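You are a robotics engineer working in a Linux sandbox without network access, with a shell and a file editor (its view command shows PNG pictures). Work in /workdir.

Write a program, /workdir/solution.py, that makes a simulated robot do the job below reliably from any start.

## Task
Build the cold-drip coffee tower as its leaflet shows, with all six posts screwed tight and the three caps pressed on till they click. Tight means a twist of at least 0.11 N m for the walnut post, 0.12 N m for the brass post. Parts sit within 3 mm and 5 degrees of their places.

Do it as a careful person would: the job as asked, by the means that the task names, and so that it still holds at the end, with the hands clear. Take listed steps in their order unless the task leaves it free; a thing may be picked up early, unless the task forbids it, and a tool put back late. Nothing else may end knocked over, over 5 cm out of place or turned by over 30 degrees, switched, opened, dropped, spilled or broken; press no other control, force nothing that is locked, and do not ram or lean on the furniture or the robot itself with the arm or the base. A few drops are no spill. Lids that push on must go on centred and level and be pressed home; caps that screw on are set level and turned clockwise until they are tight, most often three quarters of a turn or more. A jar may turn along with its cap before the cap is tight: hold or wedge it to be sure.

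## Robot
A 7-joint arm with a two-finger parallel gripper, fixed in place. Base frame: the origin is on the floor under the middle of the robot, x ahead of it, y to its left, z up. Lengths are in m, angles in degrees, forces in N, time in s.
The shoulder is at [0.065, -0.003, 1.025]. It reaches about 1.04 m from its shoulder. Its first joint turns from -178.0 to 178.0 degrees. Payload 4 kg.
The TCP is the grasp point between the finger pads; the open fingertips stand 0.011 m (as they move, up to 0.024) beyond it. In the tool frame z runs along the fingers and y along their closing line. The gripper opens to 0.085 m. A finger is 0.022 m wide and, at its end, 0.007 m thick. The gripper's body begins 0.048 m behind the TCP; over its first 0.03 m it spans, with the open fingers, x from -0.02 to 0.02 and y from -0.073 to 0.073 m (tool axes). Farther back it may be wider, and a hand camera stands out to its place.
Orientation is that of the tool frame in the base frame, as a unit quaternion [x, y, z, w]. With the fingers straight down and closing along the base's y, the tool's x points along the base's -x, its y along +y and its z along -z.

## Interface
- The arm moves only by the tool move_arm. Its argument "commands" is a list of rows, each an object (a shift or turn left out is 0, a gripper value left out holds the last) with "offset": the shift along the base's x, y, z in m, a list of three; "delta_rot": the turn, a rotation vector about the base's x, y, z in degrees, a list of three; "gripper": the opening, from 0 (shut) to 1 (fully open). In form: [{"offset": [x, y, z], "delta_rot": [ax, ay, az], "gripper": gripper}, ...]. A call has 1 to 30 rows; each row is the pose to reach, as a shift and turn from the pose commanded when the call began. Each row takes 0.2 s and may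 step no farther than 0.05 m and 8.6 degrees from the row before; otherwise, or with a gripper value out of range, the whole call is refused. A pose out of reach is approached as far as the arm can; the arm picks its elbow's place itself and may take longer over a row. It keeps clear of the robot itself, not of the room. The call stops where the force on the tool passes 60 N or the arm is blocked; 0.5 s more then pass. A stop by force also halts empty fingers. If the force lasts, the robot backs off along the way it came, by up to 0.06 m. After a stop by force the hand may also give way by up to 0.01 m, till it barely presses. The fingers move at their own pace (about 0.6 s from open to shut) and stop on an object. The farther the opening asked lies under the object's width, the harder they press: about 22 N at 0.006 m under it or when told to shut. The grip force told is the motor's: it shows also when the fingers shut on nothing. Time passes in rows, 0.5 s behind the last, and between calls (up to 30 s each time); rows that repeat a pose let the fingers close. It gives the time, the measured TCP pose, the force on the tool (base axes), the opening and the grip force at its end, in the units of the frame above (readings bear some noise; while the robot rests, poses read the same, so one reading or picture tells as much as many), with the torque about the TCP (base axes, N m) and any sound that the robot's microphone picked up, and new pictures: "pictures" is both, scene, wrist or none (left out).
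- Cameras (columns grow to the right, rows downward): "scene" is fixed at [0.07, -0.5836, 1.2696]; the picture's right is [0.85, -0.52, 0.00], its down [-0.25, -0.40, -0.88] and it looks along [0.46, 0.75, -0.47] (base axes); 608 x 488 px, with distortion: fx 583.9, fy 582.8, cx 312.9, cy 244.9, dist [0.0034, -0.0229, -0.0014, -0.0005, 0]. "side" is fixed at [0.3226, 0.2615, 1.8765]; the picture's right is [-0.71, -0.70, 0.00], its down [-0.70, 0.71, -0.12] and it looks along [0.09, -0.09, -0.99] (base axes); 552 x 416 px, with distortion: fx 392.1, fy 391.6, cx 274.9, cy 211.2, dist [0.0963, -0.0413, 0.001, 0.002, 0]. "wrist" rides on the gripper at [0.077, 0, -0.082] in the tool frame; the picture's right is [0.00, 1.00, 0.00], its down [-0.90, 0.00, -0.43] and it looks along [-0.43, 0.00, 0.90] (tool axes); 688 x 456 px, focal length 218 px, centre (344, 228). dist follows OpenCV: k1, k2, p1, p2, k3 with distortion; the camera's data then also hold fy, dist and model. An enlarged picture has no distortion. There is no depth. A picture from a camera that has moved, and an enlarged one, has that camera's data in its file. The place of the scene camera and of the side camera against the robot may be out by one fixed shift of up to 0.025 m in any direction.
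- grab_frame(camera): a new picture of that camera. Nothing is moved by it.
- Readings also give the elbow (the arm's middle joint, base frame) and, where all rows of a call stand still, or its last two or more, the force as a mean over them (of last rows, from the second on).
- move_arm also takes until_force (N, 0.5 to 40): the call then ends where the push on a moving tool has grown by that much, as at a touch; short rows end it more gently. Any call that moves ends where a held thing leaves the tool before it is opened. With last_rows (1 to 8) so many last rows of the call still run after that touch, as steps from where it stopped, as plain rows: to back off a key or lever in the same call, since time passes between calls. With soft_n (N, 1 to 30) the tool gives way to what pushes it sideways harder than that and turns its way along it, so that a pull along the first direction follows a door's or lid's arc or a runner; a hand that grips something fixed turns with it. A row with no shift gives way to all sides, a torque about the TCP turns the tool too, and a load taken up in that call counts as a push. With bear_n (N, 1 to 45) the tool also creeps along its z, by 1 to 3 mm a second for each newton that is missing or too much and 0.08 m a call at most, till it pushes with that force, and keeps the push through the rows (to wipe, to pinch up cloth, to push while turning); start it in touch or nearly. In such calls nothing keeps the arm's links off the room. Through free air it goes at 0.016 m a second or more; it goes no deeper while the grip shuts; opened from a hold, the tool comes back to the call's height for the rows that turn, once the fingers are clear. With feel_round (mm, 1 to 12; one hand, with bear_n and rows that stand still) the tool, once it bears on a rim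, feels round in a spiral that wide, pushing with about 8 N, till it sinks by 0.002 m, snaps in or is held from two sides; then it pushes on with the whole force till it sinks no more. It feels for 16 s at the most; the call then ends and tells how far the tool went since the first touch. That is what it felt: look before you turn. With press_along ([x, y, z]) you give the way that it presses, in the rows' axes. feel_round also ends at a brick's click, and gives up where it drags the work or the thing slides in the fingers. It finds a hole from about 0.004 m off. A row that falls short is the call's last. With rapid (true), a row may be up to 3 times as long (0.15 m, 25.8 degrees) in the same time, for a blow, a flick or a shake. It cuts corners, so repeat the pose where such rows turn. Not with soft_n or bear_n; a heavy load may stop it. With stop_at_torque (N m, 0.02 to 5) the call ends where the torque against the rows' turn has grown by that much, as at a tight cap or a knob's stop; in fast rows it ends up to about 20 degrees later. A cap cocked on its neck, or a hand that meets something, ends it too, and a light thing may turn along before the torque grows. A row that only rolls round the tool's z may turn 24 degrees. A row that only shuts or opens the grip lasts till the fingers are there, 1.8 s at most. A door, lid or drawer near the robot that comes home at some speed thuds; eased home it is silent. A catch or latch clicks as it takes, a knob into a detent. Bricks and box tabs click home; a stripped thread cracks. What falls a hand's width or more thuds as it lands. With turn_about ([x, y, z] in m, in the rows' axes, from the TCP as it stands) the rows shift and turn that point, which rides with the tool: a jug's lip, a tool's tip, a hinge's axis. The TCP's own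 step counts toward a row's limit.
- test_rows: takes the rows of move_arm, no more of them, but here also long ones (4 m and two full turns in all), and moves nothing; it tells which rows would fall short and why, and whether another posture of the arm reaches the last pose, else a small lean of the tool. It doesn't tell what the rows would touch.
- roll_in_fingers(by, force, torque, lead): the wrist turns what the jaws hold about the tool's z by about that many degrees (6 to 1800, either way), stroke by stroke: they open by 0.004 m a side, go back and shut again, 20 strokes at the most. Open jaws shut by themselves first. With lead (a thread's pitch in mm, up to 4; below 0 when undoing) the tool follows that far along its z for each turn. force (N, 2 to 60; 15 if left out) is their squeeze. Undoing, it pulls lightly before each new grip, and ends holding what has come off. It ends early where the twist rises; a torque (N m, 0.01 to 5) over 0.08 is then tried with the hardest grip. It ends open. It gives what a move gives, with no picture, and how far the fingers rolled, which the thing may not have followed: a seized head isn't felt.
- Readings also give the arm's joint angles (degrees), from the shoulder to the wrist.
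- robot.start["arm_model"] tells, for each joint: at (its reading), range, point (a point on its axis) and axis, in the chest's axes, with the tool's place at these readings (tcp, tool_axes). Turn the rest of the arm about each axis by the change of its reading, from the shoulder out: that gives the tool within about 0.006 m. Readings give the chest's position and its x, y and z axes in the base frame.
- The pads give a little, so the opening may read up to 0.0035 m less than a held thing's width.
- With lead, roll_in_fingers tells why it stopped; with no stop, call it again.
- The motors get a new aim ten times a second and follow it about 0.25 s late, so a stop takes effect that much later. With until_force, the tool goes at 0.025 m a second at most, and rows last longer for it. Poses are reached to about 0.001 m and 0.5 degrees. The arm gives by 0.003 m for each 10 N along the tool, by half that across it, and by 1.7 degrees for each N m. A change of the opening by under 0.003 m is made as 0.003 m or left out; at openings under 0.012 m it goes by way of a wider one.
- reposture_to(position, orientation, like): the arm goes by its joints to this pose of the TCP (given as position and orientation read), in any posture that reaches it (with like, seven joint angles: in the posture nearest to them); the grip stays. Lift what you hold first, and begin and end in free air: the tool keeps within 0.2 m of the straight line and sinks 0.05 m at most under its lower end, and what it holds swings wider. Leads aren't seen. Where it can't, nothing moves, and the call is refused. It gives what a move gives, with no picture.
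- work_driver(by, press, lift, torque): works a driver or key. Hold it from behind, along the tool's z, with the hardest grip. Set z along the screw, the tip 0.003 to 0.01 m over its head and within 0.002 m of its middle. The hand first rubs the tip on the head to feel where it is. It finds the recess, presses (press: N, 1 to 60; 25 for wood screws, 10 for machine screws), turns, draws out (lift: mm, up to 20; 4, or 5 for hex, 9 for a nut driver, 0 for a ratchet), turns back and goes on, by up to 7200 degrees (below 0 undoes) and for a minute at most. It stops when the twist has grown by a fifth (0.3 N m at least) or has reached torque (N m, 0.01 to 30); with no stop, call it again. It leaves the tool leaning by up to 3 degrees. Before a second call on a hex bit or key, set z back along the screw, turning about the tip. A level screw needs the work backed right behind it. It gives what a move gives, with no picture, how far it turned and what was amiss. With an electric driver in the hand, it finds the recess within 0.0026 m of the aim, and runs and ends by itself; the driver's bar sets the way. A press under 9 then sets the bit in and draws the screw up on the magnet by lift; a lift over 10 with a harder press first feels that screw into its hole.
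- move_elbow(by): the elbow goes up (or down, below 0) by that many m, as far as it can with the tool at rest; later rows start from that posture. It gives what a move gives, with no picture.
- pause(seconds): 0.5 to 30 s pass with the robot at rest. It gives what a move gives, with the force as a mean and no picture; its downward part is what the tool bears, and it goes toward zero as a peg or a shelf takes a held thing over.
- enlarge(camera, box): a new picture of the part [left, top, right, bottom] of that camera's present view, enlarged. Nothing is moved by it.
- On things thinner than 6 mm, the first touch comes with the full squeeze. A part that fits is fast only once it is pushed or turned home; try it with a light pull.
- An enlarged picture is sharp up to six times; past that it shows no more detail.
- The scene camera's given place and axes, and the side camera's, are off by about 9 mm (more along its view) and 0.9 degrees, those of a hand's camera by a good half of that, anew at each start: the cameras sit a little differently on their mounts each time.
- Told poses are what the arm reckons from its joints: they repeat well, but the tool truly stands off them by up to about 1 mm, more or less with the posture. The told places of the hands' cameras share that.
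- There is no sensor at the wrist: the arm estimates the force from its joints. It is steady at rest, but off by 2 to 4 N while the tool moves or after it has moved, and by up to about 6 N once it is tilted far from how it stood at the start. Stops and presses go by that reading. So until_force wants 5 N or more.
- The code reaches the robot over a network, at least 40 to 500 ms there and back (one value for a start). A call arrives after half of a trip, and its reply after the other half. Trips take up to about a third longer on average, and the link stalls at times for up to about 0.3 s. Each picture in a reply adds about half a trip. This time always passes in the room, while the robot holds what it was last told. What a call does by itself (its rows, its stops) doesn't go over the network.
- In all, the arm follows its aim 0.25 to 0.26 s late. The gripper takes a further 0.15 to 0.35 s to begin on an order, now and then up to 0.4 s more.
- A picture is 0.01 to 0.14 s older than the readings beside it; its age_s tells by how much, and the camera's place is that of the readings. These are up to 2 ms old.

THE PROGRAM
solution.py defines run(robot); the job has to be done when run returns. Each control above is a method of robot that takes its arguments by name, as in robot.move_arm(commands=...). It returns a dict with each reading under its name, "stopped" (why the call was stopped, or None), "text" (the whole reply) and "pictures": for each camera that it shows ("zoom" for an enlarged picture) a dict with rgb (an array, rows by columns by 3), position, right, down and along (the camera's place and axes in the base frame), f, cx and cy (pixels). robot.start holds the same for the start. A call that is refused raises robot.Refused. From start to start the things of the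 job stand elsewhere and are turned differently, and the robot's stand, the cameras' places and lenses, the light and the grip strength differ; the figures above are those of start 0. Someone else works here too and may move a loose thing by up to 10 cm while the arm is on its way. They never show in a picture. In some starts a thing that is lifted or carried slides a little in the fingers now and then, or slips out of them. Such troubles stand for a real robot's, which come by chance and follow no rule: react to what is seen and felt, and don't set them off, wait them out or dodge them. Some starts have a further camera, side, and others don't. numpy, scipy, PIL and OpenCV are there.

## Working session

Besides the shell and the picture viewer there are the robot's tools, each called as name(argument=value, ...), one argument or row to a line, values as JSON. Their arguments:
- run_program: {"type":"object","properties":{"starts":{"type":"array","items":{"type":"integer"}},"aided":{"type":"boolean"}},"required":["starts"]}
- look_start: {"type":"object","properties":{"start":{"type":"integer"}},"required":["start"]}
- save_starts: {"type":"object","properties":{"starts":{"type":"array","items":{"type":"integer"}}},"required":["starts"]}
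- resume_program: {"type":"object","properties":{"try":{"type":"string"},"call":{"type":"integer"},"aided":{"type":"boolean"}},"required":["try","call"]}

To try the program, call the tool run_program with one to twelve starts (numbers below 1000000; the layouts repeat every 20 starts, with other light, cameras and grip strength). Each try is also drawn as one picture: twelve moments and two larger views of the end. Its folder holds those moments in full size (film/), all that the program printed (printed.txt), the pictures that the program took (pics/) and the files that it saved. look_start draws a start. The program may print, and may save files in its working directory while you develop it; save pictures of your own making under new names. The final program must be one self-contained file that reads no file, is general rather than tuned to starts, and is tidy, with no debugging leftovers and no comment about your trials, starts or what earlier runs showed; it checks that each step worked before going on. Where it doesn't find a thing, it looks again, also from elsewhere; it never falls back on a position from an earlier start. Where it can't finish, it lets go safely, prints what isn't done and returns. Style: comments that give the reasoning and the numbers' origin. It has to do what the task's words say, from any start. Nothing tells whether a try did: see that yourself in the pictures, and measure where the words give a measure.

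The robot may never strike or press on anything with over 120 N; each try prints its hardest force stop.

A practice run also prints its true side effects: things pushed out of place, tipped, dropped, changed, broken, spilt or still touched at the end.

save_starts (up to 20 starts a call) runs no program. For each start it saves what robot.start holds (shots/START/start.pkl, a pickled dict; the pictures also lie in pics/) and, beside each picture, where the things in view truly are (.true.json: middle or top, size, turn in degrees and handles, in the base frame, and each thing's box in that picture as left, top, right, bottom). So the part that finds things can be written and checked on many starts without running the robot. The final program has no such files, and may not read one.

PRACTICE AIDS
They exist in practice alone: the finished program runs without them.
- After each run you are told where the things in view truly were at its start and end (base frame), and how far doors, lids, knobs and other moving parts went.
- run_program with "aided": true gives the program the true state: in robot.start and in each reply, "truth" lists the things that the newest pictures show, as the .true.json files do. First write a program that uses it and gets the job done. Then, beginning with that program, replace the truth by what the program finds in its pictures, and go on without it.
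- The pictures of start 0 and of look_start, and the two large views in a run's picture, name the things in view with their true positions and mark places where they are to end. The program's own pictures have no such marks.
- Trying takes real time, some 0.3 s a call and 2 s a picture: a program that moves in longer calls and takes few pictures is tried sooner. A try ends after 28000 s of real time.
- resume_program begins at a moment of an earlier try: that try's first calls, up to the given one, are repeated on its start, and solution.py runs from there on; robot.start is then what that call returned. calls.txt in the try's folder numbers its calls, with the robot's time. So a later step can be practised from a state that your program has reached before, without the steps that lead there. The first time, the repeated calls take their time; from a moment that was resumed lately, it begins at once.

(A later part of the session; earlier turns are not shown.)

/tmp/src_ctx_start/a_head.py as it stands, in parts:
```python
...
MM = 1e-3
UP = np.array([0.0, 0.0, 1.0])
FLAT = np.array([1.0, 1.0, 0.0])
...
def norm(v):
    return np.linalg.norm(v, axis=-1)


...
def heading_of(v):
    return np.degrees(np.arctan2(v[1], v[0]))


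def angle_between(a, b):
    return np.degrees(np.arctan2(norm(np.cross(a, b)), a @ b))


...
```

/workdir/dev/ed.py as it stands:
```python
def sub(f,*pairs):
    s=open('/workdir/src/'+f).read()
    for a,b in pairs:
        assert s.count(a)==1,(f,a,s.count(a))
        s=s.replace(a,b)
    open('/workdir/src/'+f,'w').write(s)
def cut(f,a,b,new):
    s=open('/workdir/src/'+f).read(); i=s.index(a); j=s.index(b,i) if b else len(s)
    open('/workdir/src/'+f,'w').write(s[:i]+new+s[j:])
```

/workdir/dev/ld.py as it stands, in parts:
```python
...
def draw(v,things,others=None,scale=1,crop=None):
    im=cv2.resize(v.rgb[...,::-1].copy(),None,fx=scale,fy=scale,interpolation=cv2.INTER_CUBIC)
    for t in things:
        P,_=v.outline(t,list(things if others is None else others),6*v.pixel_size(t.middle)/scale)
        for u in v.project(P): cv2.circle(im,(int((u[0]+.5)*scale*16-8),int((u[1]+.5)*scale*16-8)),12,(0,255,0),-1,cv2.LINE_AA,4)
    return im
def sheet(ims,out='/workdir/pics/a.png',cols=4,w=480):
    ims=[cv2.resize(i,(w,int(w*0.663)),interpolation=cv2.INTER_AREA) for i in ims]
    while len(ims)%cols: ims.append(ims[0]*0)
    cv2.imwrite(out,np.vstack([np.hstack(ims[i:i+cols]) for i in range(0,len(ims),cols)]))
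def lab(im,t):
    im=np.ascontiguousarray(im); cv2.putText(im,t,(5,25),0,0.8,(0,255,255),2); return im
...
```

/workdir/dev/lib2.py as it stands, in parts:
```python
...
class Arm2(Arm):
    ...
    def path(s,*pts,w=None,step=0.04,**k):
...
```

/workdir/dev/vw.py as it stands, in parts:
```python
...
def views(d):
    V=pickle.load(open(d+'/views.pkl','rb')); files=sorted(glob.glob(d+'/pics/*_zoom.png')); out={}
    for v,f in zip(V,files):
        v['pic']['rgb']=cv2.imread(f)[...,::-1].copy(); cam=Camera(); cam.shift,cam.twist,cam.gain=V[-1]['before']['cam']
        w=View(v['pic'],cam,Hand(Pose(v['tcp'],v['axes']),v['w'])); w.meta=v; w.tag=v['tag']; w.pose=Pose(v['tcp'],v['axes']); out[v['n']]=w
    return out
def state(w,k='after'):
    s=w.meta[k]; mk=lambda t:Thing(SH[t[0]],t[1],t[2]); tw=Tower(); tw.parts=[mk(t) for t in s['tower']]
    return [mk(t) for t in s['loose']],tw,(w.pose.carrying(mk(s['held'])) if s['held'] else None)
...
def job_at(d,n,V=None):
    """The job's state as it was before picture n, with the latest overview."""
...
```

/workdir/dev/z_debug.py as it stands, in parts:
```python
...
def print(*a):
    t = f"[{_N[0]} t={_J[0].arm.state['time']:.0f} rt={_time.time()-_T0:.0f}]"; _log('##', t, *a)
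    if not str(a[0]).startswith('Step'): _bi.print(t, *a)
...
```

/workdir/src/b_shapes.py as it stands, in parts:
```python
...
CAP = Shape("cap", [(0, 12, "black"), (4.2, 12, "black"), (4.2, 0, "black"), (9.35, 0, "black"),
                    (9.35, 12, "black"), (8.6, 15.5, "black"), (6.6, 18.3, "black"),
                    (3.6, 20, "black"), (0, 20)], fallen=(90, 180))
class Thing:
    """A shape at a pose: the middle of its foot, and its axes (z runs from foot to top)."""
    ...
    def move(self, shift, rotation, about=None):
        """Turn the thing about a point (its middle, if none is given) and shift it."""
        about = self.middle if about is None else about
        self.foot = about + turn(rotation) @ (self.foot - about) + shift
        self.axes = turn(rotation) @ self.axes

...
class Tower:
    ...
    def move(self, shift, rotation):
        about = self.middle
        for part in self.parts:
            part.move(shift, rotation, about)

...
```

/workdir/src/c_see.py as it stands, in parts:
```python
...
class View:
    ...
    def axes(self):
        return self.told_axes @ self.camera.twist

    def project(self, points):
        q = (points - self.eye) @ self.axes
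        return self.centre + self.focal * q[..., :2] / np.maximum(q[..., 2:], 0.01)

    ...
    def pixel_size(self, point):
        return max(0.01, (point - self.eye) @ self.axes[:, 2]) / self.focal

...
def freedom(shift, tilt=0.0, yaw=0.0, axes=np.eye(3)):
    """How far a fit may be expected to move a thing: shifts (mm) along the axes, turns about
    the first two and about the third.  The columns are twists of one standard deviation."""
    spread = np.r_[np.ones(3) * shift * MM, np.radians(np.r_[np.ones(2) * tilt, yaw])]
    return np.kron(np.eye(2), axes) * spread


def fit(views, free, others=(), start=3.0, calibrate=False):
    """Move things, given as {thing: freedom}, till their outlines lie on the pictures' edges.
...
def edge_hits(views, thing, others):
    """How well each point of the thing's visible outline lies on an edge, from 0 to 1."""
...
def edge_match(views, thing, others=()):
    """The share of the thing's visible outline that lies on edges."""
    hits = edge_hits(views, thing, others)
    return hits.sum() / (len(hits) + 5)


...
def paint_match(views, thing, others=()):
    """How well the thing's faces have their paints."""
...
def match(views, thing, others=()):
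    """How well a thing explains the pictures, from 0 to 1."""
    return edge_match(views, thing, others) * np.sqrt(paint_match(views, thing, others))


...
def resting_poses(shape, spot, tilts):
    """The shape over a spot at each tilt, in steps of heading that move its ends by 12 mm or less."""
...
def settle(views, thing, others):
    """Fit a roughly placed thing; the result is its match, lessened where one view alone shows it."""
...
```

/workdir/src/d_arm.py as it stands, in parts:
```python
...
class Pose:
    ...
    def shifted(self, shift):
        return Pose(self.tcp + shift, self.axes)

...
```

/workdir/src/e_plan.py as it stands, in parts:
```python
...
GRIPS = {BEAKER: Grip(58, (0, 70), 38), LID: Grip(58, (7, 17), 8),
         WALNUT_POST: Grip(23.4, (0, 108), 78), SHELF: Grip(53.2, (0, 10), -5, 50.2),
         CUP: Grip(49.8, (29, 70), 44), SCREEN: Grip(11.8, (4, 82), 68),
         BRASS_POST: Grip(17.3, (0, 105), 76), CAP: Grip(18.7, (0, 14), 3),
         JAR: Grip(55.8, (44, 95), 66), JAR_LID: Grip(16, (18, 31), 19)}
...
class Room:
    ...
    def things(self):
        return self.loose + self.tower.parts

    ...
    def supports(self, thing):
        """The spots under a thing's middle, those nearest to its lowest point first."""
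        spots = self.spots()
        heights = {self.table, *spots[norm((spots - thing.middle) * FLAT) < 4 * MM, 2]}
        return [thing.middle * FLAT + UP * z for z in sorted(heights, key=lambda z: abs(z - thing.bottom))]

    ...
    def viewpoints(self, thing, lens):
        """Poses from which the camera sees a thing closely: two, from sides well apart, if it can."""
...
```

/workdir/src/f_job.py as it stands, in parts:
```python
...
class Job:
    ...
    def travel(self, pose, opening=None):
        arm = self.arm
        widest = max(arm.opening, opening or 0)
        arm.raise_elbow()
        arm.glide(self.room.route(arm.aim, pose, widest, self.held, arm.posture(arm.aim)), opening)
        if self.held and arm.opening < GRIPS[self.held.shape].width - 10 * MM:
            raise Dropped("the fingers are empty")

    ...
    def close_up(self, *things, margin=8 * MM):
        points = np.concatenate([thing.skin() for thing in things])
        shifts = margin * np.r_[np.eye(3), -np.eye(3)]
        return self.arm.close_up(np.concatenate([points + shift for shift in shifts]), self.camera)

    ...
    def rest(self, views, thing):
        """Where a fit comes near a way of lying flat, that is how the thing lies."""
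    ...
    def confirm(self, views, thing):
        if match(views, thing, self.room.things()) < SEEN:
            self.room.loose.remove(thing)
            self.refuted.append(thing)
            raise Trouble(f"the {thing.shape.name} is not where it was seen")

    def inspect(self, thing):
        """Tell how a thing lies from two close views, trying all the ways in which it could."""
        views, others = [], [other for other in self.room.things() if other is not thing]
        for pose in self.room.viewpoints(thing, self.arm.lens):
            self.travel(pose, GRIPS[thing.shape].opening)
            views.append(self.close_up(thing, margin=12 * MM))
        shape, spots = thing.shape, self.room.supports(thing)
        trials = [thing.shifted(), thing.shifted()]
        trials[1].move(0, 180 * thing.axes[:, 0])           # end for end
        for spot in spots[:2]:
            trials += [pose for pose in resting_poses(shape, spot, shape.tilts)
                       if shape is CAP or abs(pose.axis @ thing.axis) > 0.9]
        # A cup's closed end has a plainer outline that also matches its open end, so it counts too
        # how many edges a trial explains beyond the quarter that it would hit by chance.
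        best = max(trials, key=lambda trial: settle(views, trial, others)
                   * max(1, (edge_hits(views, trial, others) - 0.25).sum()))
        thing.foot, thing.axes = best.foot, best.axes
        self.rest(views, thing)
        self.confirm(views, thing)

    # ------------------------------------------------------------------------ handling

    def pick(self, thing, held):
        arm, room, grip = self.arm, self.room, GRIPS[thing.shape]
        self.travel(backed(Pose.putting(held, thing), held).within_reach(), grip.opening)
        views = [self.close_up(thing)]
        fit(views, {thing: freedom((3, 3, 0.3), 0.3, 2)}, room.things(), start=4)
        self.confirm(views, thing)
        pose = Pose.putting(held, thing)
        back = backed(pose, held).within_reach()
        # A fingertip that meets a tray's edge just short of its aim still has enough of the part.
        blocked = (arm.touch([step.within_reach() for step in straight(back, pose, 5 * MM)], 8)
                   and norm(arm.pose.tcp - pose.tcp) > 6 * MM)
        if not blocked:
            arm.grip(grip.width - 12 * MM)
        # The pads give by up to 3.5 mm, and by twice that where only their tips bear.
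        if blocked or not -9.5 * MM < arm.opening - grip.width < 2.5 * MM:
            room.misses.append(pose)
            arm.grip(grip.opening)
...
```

```bash
cd /workdir/dev; export OMP_NUM_THREADS=1 OPENBLAS_NUM_THREADS=1; cat > t29.py <<'E'
from vw import *
d='/workdir/runs/015_start112'; V=views(d); print([(k,V[k].tag) for k in V if 319<k<482 and V[k].tag!='overview'])
ims=[]
for k in (321,323,325,410,412,440,442,456,458,461,476,480):
    if k not in V: continue
    v=V[k]; L,tw,h=state(v,'after'); caps=[t for t in L if t.shape is CAP] or [t for t in state(v,'before')[0] if t.shape is CAP]; t=caps[0]
    u=v.project(t.middle).astype(int); r=int(.024/v.pixel_size(t.middle)); im=np.pad(draw(v,[t],L+tw.parts,2),((600,600),(600,600),(0,0))); u=u*2+600
    ims.append(lab(cv2.resize(im[u[1]-2*r:u[1]+2*r,u[0]-3*r:u[0]+3*r],(480,318)),f'{k} {v.tag}'))
sheet(ims,cols=4,w=480)
E
python t29.py
```

```text
[(321, 'inspect'), (323, 'inspect'), (325, 'pick'), (351, 'inspect'), (353, 'inspect'), (355, 'pick'), (381, 'inspect'), (383, 'inspect'), (385, 'pick'), (408, 'inspect'), (410, 'inspect'), (412, 'pick'), (438, 'inspect'), (440, 'inspect'), (442, 'pick'), (449, 'sight'), (451, 'sight'), (456, 'inspect'), (458, 'inspect'), (461, 'pick'), (467, 'sight'), (469, 'sight'), (474, 'inspect'), (476, 'inspect'), (480, 'pick')]
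```

View /workdir/pics/a.png

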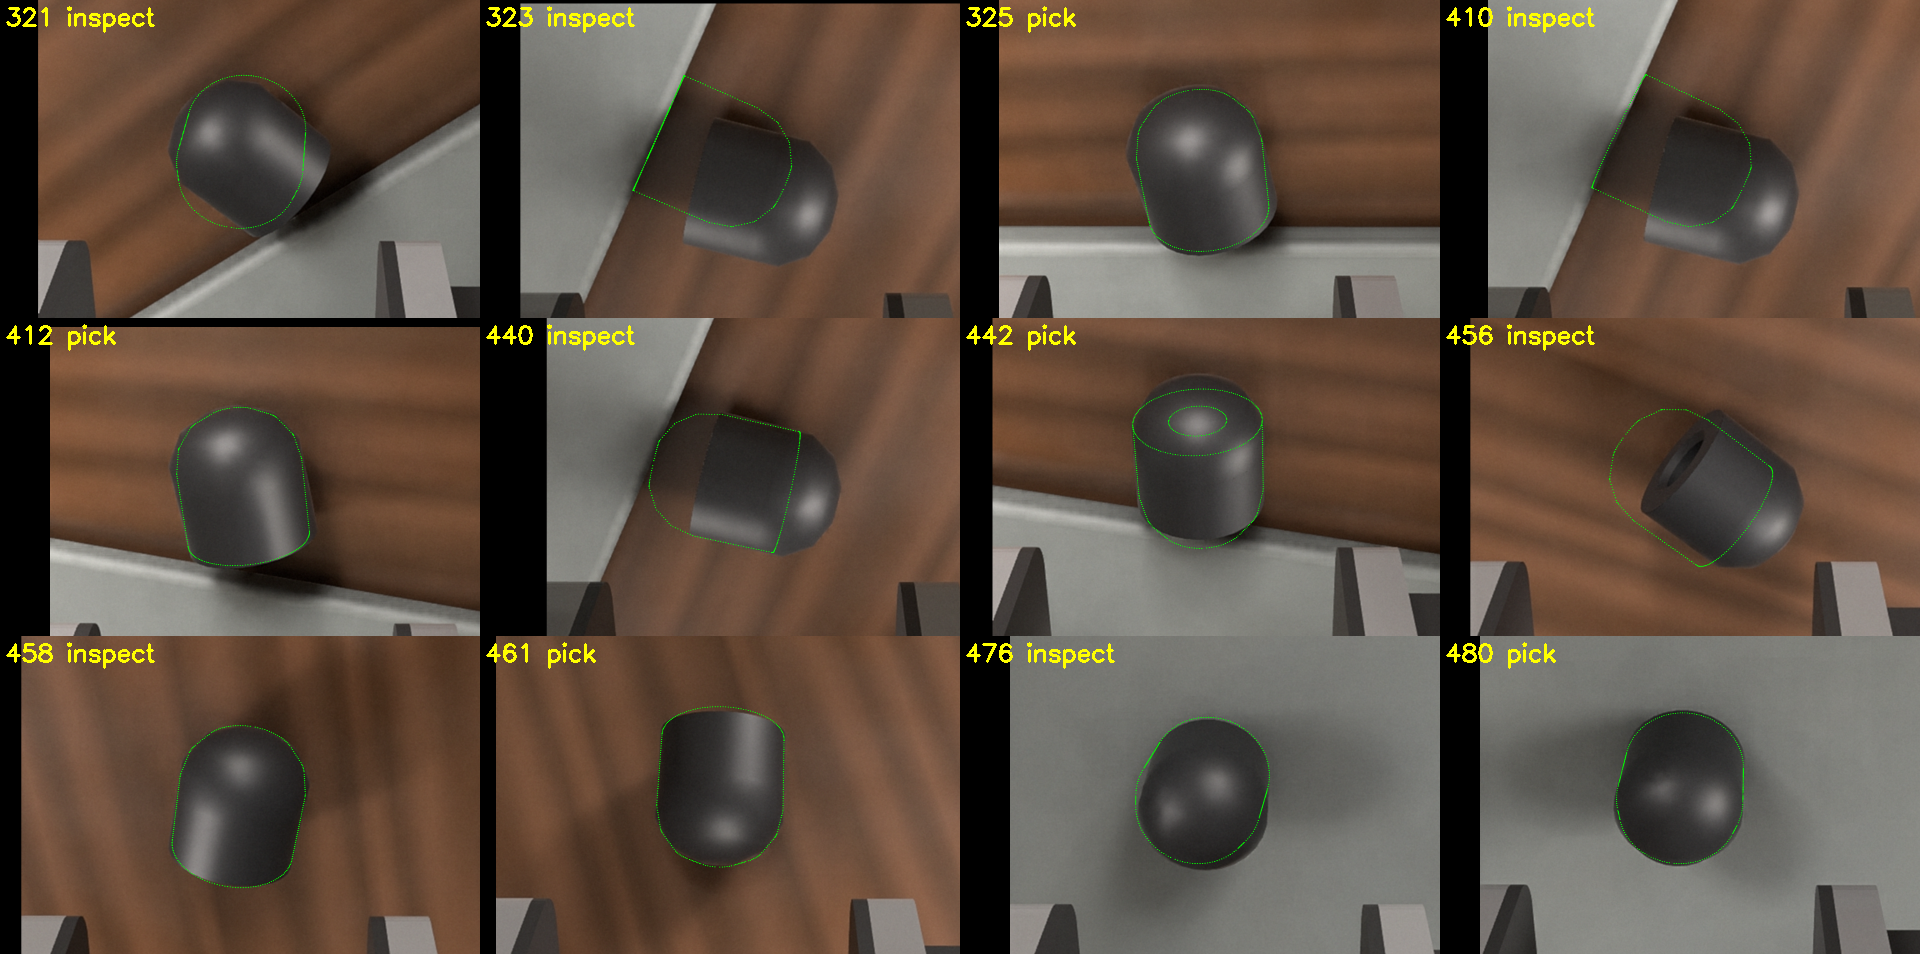

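```bash
cd /workdir/dev; export OMP_NUM_THREADS=1 OPENBLAS_NUM_THREADS=1; cat > t30.py <<'E'
from vw import *
np.set_printoptions(precision=1)
d='/workdir/runs/015_start112'; V=views(d); ims=[]
for a,b in ((321,323),(438,440),(456,458)):
    vs=[V[a],V[b]]; L,tw,h=state(V[b],'before'); t=[u for u in L if u.shape is CAP][0]; K=[u for u in L if u is not t]+tw.parts
    spot=t.middle*FLAT+UP*V[a].meta['before']['table']; print('start',t.middle*1e3,t.tilt)
    R=[]
    for p in resting_poses(CAP,spot,CAP.tilts):
        q=p.shifted(); s=settle(vs,q,K); r=p.shifted(); fit(vs,{r:freedom((2,2,.3),0,15)},K,start=2.5)
        print(f'{p.tilt:.0f} {heading_of(p.axis):.0f} free',q.middle*1e3,f'{q.tilt:.0f} {heading_of(q.axis):.0f} m={s:.2f} | rest',r.middle*1e3,f'{heading_of(r.axis):.0f} e={edge_match(vs,r,K):.2f} p={paint_match(vs,r,K):.2f}')
        R.append((match(vs,r,K),r))
    t=max(R,key=lambda x:x[0])[1]
    for v in vs:
        u=v.project(t.middle).astype(int); r=int(.018/v.pixel_size(t.middle)); im=np.pad(draw(v,[t],K,2),((600,600),(600,600),(0,0))); u=u*2+600
        ims.append(cv2.resize(im[u[1]-2*r:u[1]+2*r,u[0]-3*r:u[0]+3*r],(600,398)))
sheet(ims,cols=3,w=600)
E
python t30.py
```

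```text
start [657.8 276.2 760.7] 3.0516168139122946
0 0 free [654.8 276.  758.5] 4 113 m=0.16 | rest [659.5 276.  758.2] 0 e=0.25 p=0.66
90 0 free [652.7 276.7 751.9] 87 -0 m=0.39 | rest [658.4 276.6 758. ] -8 e=0.31 p=0.75
90 45 free [655.  277.3 757.6] 85 35 m=0.22 | rest [658.1 276.3 757.5] 13 e=0.46 p=0.78
90 90 free [651.3 277.1 753.4] 84 90 m=0.21 | rest [655.6 276.6 757.8] 77 e=0.21 p=0.62
90 135 free [653.2 276.7 752.5] 85 146 m=0.18 | rest [655.5 275.2 757.6] 153 e=0.23 p=0.66
90 180 free [655.2 276.  758.3] 75 -177 m=0.27 | rest [654.8 275.7 757.6] -171 e=0.31 p=0.72
90 -135 free [655.3 276.2 757.1] 80 -131 m=0.16 | rest [656.9 276.5 757.6] -134 e=0.17 p=0.71
90 -90 free [651.7 276.  756.9] 71 -91 m=0.26 | rest [655.1 276.3 757.6] -113 e=0.21 p=0.66
90 -45 free [655.1 275.1 755.8] 80 -34 m=0.18 | rest [658.6 276.5 758.1] -6 e=0.32 p=0.75
180 0 free [652.9 274.7 749.4] 169 -107 m=0.17 | rest [659.2 276.5 758.4] -0 e=0.21 p=0.75
start [660.4 275.8 757.4] 78.77094893536636
0 0 free [659.3 276.4 763.1] 9 -76 m=0.26 | rest [659.7 276.2 758.2] 0 e=0.26 p=0.66
90 0 free [652.8 277.  751.9] 86 -1 m=0.28 | rest [660.3 276.6 757.5] 9 e=0.50 p=0.79
90 45 free [655.4 276.8 756. ] 89 35 m=0.23 | rest [658.3 276.5 757.6] 12 e=0.47 p=0.78
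90 90 free [652.9 277.6 754.5] 82 85 m=0.18 | rest [659.3 275.7 757.8] 78 e=0.26 p=0.69
90 135 free [654.2 276.2 754.7] 85 149 m=0.16 | rest [657.7 277.2 757.3] 138 e=0.18 p=0.63
90 180 free [655.3 276.  758.1] 77 -176 m=0.27 | rest [655.4 275.9 757.7] -170 e=0.31 p=0.75
90 -135 free [657.4 276.4 756.9] 83 -137 m=0.16 | rest [658.7 276.6 757.5] -141 e=0.23 p=0.75
90 -90 free [653.9 276.3 757.1] 72 -88 m=0.24 | rest [658.4 275.3 757.3] -112 e=0.19 p=0.68
90 -45 free [655.3 275.2 755.7] 90 -33 m=0.19 | rest [658.7 276.8 758.1] -14 e=0.30 p=0.75
180 0 free [658.8 277.6 755.1] 177 134 m=0.20 | rest [659.3 276.7 758.4] -0 e=0.22 p=0.76
start [ 499.9 -331.9  756.9] 89.97782487699187
0 0 free [ 499.2 -337.8  762.8] 6 57 m=0.38 | rest [ 499.3 -336.8  758.5] 0 e=0.32 p=0.78
90 0 free [ 500.1 -339.8  758.2] 88 -15 m=0.25 | rest [ 500.1 -337.9  757.7] -16 e=0.22 p=0.73
90 45 free [ 500.  -335.8  754.9] 80 67 m=0.23 | rest [ 501.3 -335.6  757.7] 58 e=0.25 p=0.75
90 90 free [ 499.7 -336.3  759.8] 73 85 m=0.23 | rest [ 501.  -335.3  757.3] 74 e=0.30 p=0.78
90 135 free [ 498.5 -336.9  762.1] 92 161 m=0.29 | rest [ 498.4 -337.2  757.8] 164 e=0.28 p=0.75
90 180 free [ 498.7 -337.7  754.7] 91 166 m=0.18 | rest [ 498.4 -337.2  757.8] 164 e=0.28 p=0.75
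90 -135 free [ 498.9 -338.6  757.8] 86 -118 m=0.40 | rest [ 499.  -338.5  757.7] -118 e=0.43 p=0.81
90 -90 free [ 498.8 -338.5  757.8] 80 -106 m=0.45 | rest [ 498.7 -338.7  758.3] -108 e=0.47 p=0.81
90 -45 free [ 501.9 -339.1  763.6] 87 -39 m=0.23 | rest [ 501.  -337.1  757.6] -34 e=0.14 p=0.70
180 0 free [ 498.9 -338.3  754.5] 177 98 m=0.24 | rest [ 498.6 -338.8  758.1] -0 e=0.23 p=0.79
```

View /workdir/pics/a.png

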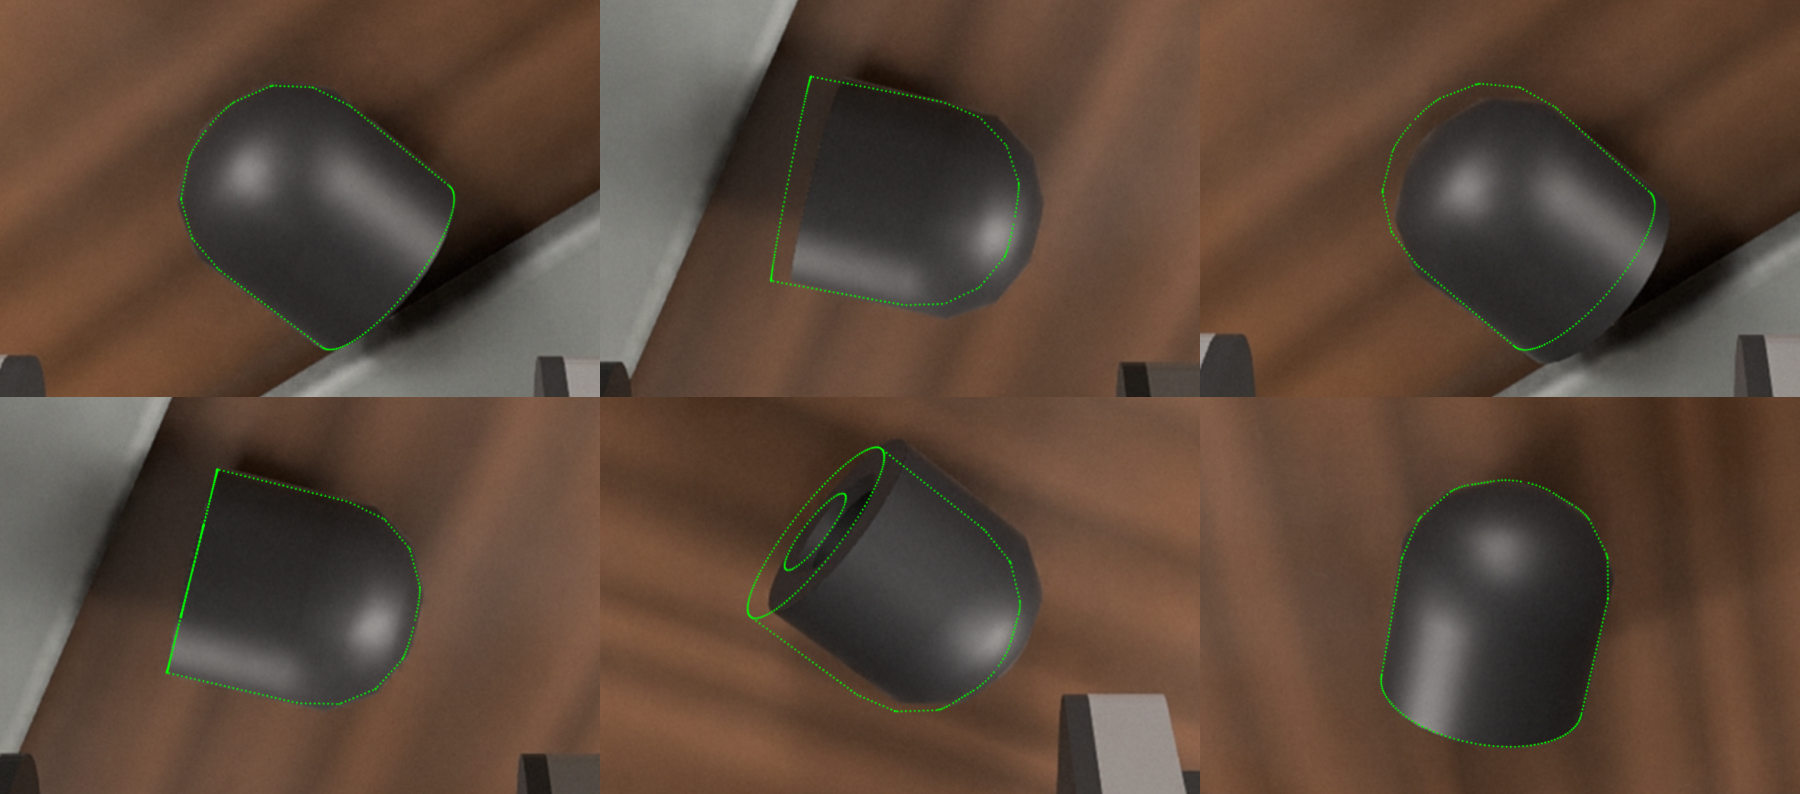

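```bash
cd /workdir; cp -r src /tmp/src_run015; python - <<'E'
import sys; sys.path.insert(0,'dev')
from ed import *
cut('f_job.py','    def inspect(self, thing):','    # ------------------------------------------------------------------------ handling','''    def inspect(self, thing):
        """Tell how a thing lies from two close views, trying all the ways in which it could."""
        def rate(trial):
            # The arm's told pose errs by a mm either way, so each view may shift the trial a little.
            hits, matches, feet = [], [], []
            for view in views:
                own = trial.shifted()
                fit([view], {own: freedom((1, 1, 0), 0, 2)}, others, start=2.5)
                hits.extend(edge_hits([view], own, others))
                matches.append(match([view], own, others))
                feet.append(own.foot)
            trial.foot = np.mean(feet, 0)
            # A cup's closed end has a plainer outline that also matches its open end, so it counts
            # too how many edges a trial explains beyond the quarter that it would hit by chance.
            return np.mean(matches) * max(1, sum(hits) - len(hits) / 4) * (trial.bottom > room.table - 4 * MM)

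        room, shape, views = self.room, thing.shape, []
        others = [other for other in room.things() if other is not thing]
        for pose in room.viewpoints(thing, self.arm.lens):
            self.travel(pose, GRIPS[shape].opening)
            views.append(self.close_up(thing, margin=12 * MM))
        if views:
            # A cap is too small for the overview to tell even roughly how it lies.
            flat = [pose for spot in room.supports(thing)[:2] for pose in resting_poses(shape, spot, shape.tilts)
                    if shape is CAP or abs(pose.axis @ thing.axis) > 0.9]
            leaning = [trial.shifted() for trial in [thing, thing] + flat]
            leaning[1].move(0, 180 * thing.axes[:, 0])      # end for end
            for trial in flat:
                fit(views, {trial: freedom((2, 2, 0), 0, 15)}, others, start=2.5)
            for trial in leaning:
                settle(views, trial, others)
            # Lying flat is much the likelier, and a freer fit gains a little by its freedom alone.
            best = max(flat + leaning, key=lambda trial: rate(trial) * (1.25 if trial in flat else 1))
            thing.foot, thing.axes = best.foot, best.axes
            self.rest(views, thing)
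        self.confirm(views, thing)

''')
E
cd dev; export OMP_NUM_THREADS=1 OPENBLAS_NUM_THREADS=1; cat > t31.py <<'E'
from vw import *
np.set_printoptions(precision=1)
for d in sys.argv[1:]:
    d='/workdir/runs/'+d; V=views(d); ks=[k for k in V if V[k].tag=='inspect']; groups=[]
    for k in ks:
        if groups and k-groups[-1][-1]<=3 and len(groups[-1])<2: groups[-1].append(k)
        else: groups.append([k])
    for g in groups:
        j=job_at(d,g[0],V); vs=[V[k] for k in g]; it=iter(vs)
        t=min(j.room.loose,key=lambda t:sum(norm(v.project(t.middle)-[344,228]) for v in vs)); t0=t.shifted()
        old=[u for u in state(vs[-1],'after')[0] if u.shape is t.shape and norm(u.middle-t.middle)<.03]
        j.room.viewpoints=lambda *a:vs; j.travel=lambda *a:None; j.close_up=lambda *a,**k:next(it); j.arm=type('A',(),dict(lens=0)); c=time.time()
        try: j.inspect(t); ok=''
        except Trouble: ok='REFUTED'
        K=j.room.things(); f=lambda u:f'{u.middle*1e3} t{u.tilt:.0f} h{heading_of(u.axis):.0f} m{match(vs,u,[k for k in K if k is not t]):.2f}'
        o=min(old,key=lambda u:norm(u.middle-t.middle)) if old else None
        same=o and norm(o.middle-t.middle)<1.5*MM and angle_between(o.axis,t.axis)<3
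        print(d[-7:],g[0],t.shape.name,f'same t{t.tilt:.0f} m{match(vs,t,K):.2f}/{match(vs,o,[k for k in K if k is not t]):.2f}' if same else f"old {o and f(o)} new {f(t)}",ok,f'{time.time()-c:.0f}s',flush=True)
E
(python t31.py 015_start112 015_start106 014_start95 015_start108 > /tmp/a.txt 2>&1 &); timeout 560 python t31.py 014_start99 015_start115 015_start116 013_start73 >/tmp/b.txt 2>&1; sleep 5; cat /tmp/a.txt /tmp/b.txt | sed 's/  */ /g'
```

```text
tart112 41 beaker same t0 m0.47/0.47 7s
tart112 60 beaker lid same t0 m0.54/0.54 7s
tart112 160 filter cup same t0 m0.32/0.32 8s
tart112 274 cap old [463.2 224.8 769.3] t6 h102 m0.58 new [463.7 226.9 774.3] t0 h0 m0.45 18s
tart112 294 cap old [522.2 237.9 767. ] t5 h-25 m0.55 new [521. 238.5 766.3] t0 h0 m0.51 18s
tart112 321 cap old [652.7 276.7 751.9] t87 h-0 m0.39 new [660.1 276.5 757.7] t90 h10 m0.42 28s
tart112 351 cap old [652.6 276.8 751.9] t87 h-2 m0.37 new [658.3 276.2 757.7] t90 h13 m0.41 26s
tart112 381 cap old [651.5 276.1 756.9] t71 h-91 m0.26 new [660.1 276.6 757.7] t90 h10 m0.41 24s
tart112 408 cap old [652.7 276.7 752.3] t85 h-1 m0.28 new [660.2 276.6 757.7] t90 h10 m0.42 25s
tart112 438 cap old [653.1 275.4 757.7] t90 h-169 m0.29 new [660.3 276.7 757.7] t90 h9 m0.44 26s
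tart112 456 cap old [ 498.8 -338.6 757.9] t80 h-106 m0.45 new [ 499.8 -340.3 757.7] t90 h-108 m0.42 30s
tart112 474 cap old [566. -93.1 767.1] t7 h-26 m0.51 new [566.3 -93.4 766.3] t0 h0 m0.48 27s
tart112 496 jar same t0 m0.43/0.42 7s
tart106 32 beaker same t0 m0.67/0.67 6s
tart106 49 beaker lid same t0 m0.85/0.85 7s
tart106 138 filter cup same t0 m0.51/0.51 7s
tart106 241 cap same t180 m0.66/0.66 19s
tart106 259 cap same t90 m0.73/0.73 21s
tart106 277 cap same t0 m0.79/0.79 20s
tart106 298 cap old [513.7 340.5 767. ] t0 h-108 m0.71 new [513.6 340.7 775. ] t0 h0 m0.38 14s
tart106 318 cap same t0 m0.76/0.76 21s
tart106 339 jar same t0 m0.64/0.64 8s
start95 35 beaker same t0 m0.62/0.62 6s
start95 53 beaker lid same t0 m0.74/0.74 8s
start95 142 filter cup same t0 m0.45/0.45 7s
start95 253 cap old [566.3 290.4 765.9] t0 h60 m0.64 new [567.8 289.5 773.9] t0 h0 m0.45 17s
start95 274 cap old [621.3 290.7 765.9] t0 h-43 m0.70 new [621.7 289.3 773.9] t0 h0 m0.46 15s
start95 308 cap old [617.7 261.8 770.8] t4 h90 m0.70 new [617.9 261.3 773.9] t0 h0 m0.62 12s
start95 335 cap same t0 m0.64/0.64 17s
start95 354 cap same t0 m0.69/0.69 19s
start95 388 cap same t0 m0.79/0.79 19s
start95 409 jar same t0 m0.57/0.57 7s
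start95 443 jar same t7 m0.27/0.27 7s
start95 470 jar same t38 m0.52/0.53 2s
start95 488 jar old None new [ 525.9 -280.8 787.4] t67 h-94 m0.09 REFUTED 7s
start99 35 beaker same t8 m0.64/0.64 6s
start99 53 beaker lid same t0 m0.84/0.84 7s
start99 158 shelf same t0 m0.77/0.77 7s
start99 190 shelf same t0 m0.77/0.77 15s
start99 208 filter cup same t0 m0.50/0.50 11s
start99 255 drip screen same t0 m0.63/0.63 4s
start99 304 brass post old [687.2 193.7 757.8] t90 h30 m0.49 new [686.5 196.1 765.8] t90 h30 m0.37 11s
start99 321 brass post same t90 m0.55/0.55 12s
start99 339 brass post same t0 m0.50/0.50 3s
start99 418 cap old [515.1 240.9 767.1] t0 h62 m0.76 new [515.1 240.8 775.1] t0 h0 m0.41 16s
start99 452 cap same t90 m0.71/0.71 21s
start99 473 cap same t90 m0.71/0.71 25s
start99 491 cap same t0 m0.80/0.81 24s
start99 512 cap old [550.9 229.4 767.1] t0 h89 m0.71 new [550.9 229.6 775.1] t0 h0 m0.46 16s
start99 532 cap same t0 m0.61/0.61 22s
start99 553 jar same t0 m0.67/0.66 13s
tart115 32 beaker same t0 m0.69/0.69 9s
tart115 51 beaker lid same t0 m0.75/0.75 12s
tart115 140 filter cup same t0 m0.52/0.52 9s
tart115 244 cap old [564. 289.7 768. ] t0 h100 m0.70 new [563.9 289.9 776. ] t0 h0 m0.40 13s
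tart115 264 cap old [619. 289.6 768. ] t0 h-17 m0.76 new [619. 289.6 776. ] t0 h0 m0.44 11s
tart115 285 cap same t0 m0.66/0.66 21s
tart115 305 cap same t0 m0.66/0.66 25s
tart115 326 jar same t0 m0.65/0.65 7s
tart115 368 jar lid same t0 m0.51/0.50 6s
tart116 33 beaker old None new [601.1 671.9 796.3] t7 h-96 m0.02 REFUTED 6s
tart116 58 beaker same t0 m0.53/0.53 7s
tart116 76 beaker lid same t0 m0.82/0.82 14s
tart116 164 filter cup same t0 m0.46/0.46 6s
tart116 270 cap same t0 m0.65/0.66 15s
tart116 291 cap old [464.8 389.8 767.4] t0 h88 m0.76 new [464.8 389.7 775.4] t0 h0 m0.42 18s
tart116 311 cap old [519.7 389.8 767.4] t0 h3 m0.77 new [519.8 389.7 775.4] t0 h0 m0.43 15s
tart116 332 jar same t0 m0.62/0.61 7s
start73 33 beaker same t0 m0.57/0.58 6s
start73 71 beaker old None new [521.1 249.5 805.8] t0 h0 m0.66 7s
start73 76 beaker lid same t0 m0.83/0.83 7s
start73 166 filter cup same t0 m0.47/0.47 7s
start73 272 cap old [465.3 389.2 766.8] t0 h164 m0.70 new [464.5 391.3 774.8] t0 h0 m0.46 15s
start73 293 cap same t0 m0.78/0.78 14s
start73 320 cap same t0 m0.62/0.62 22s
start73 341 jar same t0 m0.61/0.61 7s
start73 387 jar lid same t0 m0.56/0.55 5s
start73 418 jar lid same t0 m0.54/0.54 6s
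```

```bash
cd /workdir; python - <<'E'
import sys; sys.path.insert(0,'dev')
from ed import *
cut('f_job.py','        def rate(trial):','        room, shape, views = self.room','''        def rate(trial):
            # The arm's told pose errs by a mm either way, so each view may shift the trial a little.
            copies = {view: trial.shifted() for view in views}
            for view, copy in copies.items():
                fit([view], {copy: freedom((1, 1, 0), 0, 2)}, others, start=2.5)
            trial.foot = np.mean([copy.foot for copy in copies.values()], 0)
            discord = max(norm(copy.foot - trial.foot) for copy in copies.values()) / (3 * MM)
            # A cup's closed end has a plainer outline that also matches its open end, so it counts
            # too how many edges a trial explains beyond the quarter that it would hit by chance.
            edges = sum((edge_hits([view], copy, others) - 0.25).sum() for view, copy in copies.items())
            return (np.mean([match([view], copy, others) for view, copy in copies.items()]) * max(1, edges)
                    * np.exp(-discord ** 2) * (trial.bottom > room.table - 4 * MM))

''')
E
cd dev; export OMP_NUM_THREADS=1 OPENBLAS_NUM_THREADS=1; 
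(python t31.py 015_start112 015_start106 014_start95 015_start108 > /tmp/a.txt 2>&1 &); timeout 570 python t31.py 014_start99 015_start115 015_start116 013_start73 >/tmp/b.txt 2>&1; cat /tmp/a.txt /tmp/b.txt | sed 's/  */ /g' | grep -v same; cat /tmp/a.txt /tmp/b.txt | wc -l
```

```text
tart112 274 cap old [463.2 224.8 769.3] t6 h102 m0.58 new [463.4 224.7 766.3] t0 h0 m0.49 32s
tart112 294 cap old [522.2 237.9 767. ] t5 h-25 m0.55 new [521. 238.5 766.3] t0 h0 m0.51 25s
tart112 321 cap old [652.7 276.7 751.9] t87 h-0 m0.39 new [660.1 276.5 757.7] t90 h10 m0.42 25s
tart112 351 cap old [652.6 276.8 751.9] t87 h-2 m0.37 new [660.4 276.5 757.7] t90 h10 m0.44 25s
tart112 381 cap old [651.5 276.1 756.9] t71 h-91 m0.26 new [660.1 276.6 757.7] t90 h10 m0.41 24s
tart112 408 cap old [652.7 276.7 752.3] t85 h-1 m0.28 new [660.2 276.6 757.7] t90 h10 m0.42 23s
tart112 438 cap old [653.1 275.4 757.7] t90 h-169 m0.29 new [660.3 276.7 757.7] t90 h9 m0.44 25s
tart112 456 cap old [ 498.8 -338.6 757.9] t80 h-106 m0.45 new [ 499.8 -340.3 757.7] t90 h-108 m0.42 25s
tart112 474 cap old [566. -93.1 767.1] t7 h-26 m0.51 new [566.3 -93.4 766.3] t0 h0 m0.48 26s
start95 308 cap old [617.7 261.8 770.8] t4 h90 m0.70 new [617.9 261.3 773.9] t0 h0 m0.62 11s
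start99 512 cap old [550.9 229.4 767.1] t0 h89 m0.71 new [550.9 229.6 775.1] t0 h0 m0.46 13s
tart116 33 beaker old None new [601.1 671.9 796.3] t7 h-96 m0.02 REFUTED 6s
start73 71 beaker old None new [521.1 249.5 805.8] t0 h0 m0.66 6s
73
```

```bash
cd /workdir/dev; export OMP_NUM_THREADS=1 OPENBLAS_NUM_THREADS=1; cat > t32.py <<'E'
from vw import *
np.set_printoptions(precision=1); ims=[]
for d,a in (('014_start99',512),('014_start95',308),('015_start112',274)):
    V=views('/workdir/runs/'+d); vs=[V[k] for k in V if a<=k<=a+3 and V[k].tag=='inspect']; L,tw,h=state(vs[-1],'after'); t=min([u for u in L if u.shape is CAP],key=lambda t:sum(norm(v.project(t.middle)-[344,228]) for v in vs)); K=[u for u in L if u is not t]+tw.parts
    print(d,[v.eye*1e3-t.middle*1e3 for v in vs]); tab=vs[0].meta['before']['table']
    for z in (8,10,12,14,16):
        p=Thing(CAP,t.middle*FLAT+UP*(tab+z*MM)); fit(vs,{p:freedom((2,2,0),0,15)},K,start=2.5); C=[p.shifted() for v in vs]
        for v,c in zip(vs,C): fit([v],{c:freedom((1,1,0),0,2)},K,start=2.5)
        print(z,f'joint {match(vs,p,K):.2f} apart {norm(C[0].foot-C[-1].foot)*1e3:.1f}',[f'{match([v],c,K):.2f} {(edge_hits([v],c,K)-.25).sum():.0f}' for v,c in zip(vs,C)])
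    for v in vs:
        u=v.project(t.middle).astype(int); r=int(.018/v.pixel_size(t.middle)); im=np.pad(draw(v,[t],K,2),((600,600),(600,600),(0,0))); u=u*2+600
        ims.append(cv2.resize(im[u[1]-2*r:u[1]+2*r,u[0]-3*r:u[0]+3*r],(600,398)))
sheet(ims,cols=3,w=600)
E
python t32.py
```

```text
014_start99 [array([  2.7,  74.8, 323. ]), array([ 63.3, -39.6, 323.5])]
8 joint 0.71 apart 0.7 ['0.74 65', '0.81 73']
10 joint 0.79 apart 0.4 ['0.79 71', '0.85 78']
12 joint 0.68 apart 1.0 ['0.82 75', '0.87 80']
14 joint 0.58 apart 1.8 ['0.83 76', '0.86 80']
16 joint 0.45 apart 2.6 ['0.83 77', '0.85 78']
014_start95 [array([  6.8,  82.6, 386.2]), array([ 69. , -46.9, 386.9])]
8 joint 0.54 apart 1.2 ['0.72 51', '0.75 53']
10 joint 0.63 apart 0.8 ['0.73 53', '0.78 57']
12 joint 0.62 apart 1.0 ['0.74 54', '0.80 59']
14 joint 0.65 apart 1.5 ['0.74 55', '0.81 60']
16 joint 0.62 apart 2.2 ['0.75 55', '0.81 60']
015_start112 [array([ 10.5,  72.9, 260.8]), array([ 58.7, -47.2, 260.6])]
8 joint 0.49 apart 1.2 ['0.66 69', '0.74 77']
10 joint 0.55 apart 1.1 ['0.71 75', '0.77 83']
12 joint 0.58 apart 1.6 ['0.73 79', '0.79 85']
14 joint 0.57 apart 2.5 ['0.73 79', '0.78 85']
16 joint 0.44 apart 3.4 ['0.70 76', '0.75 82']
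```

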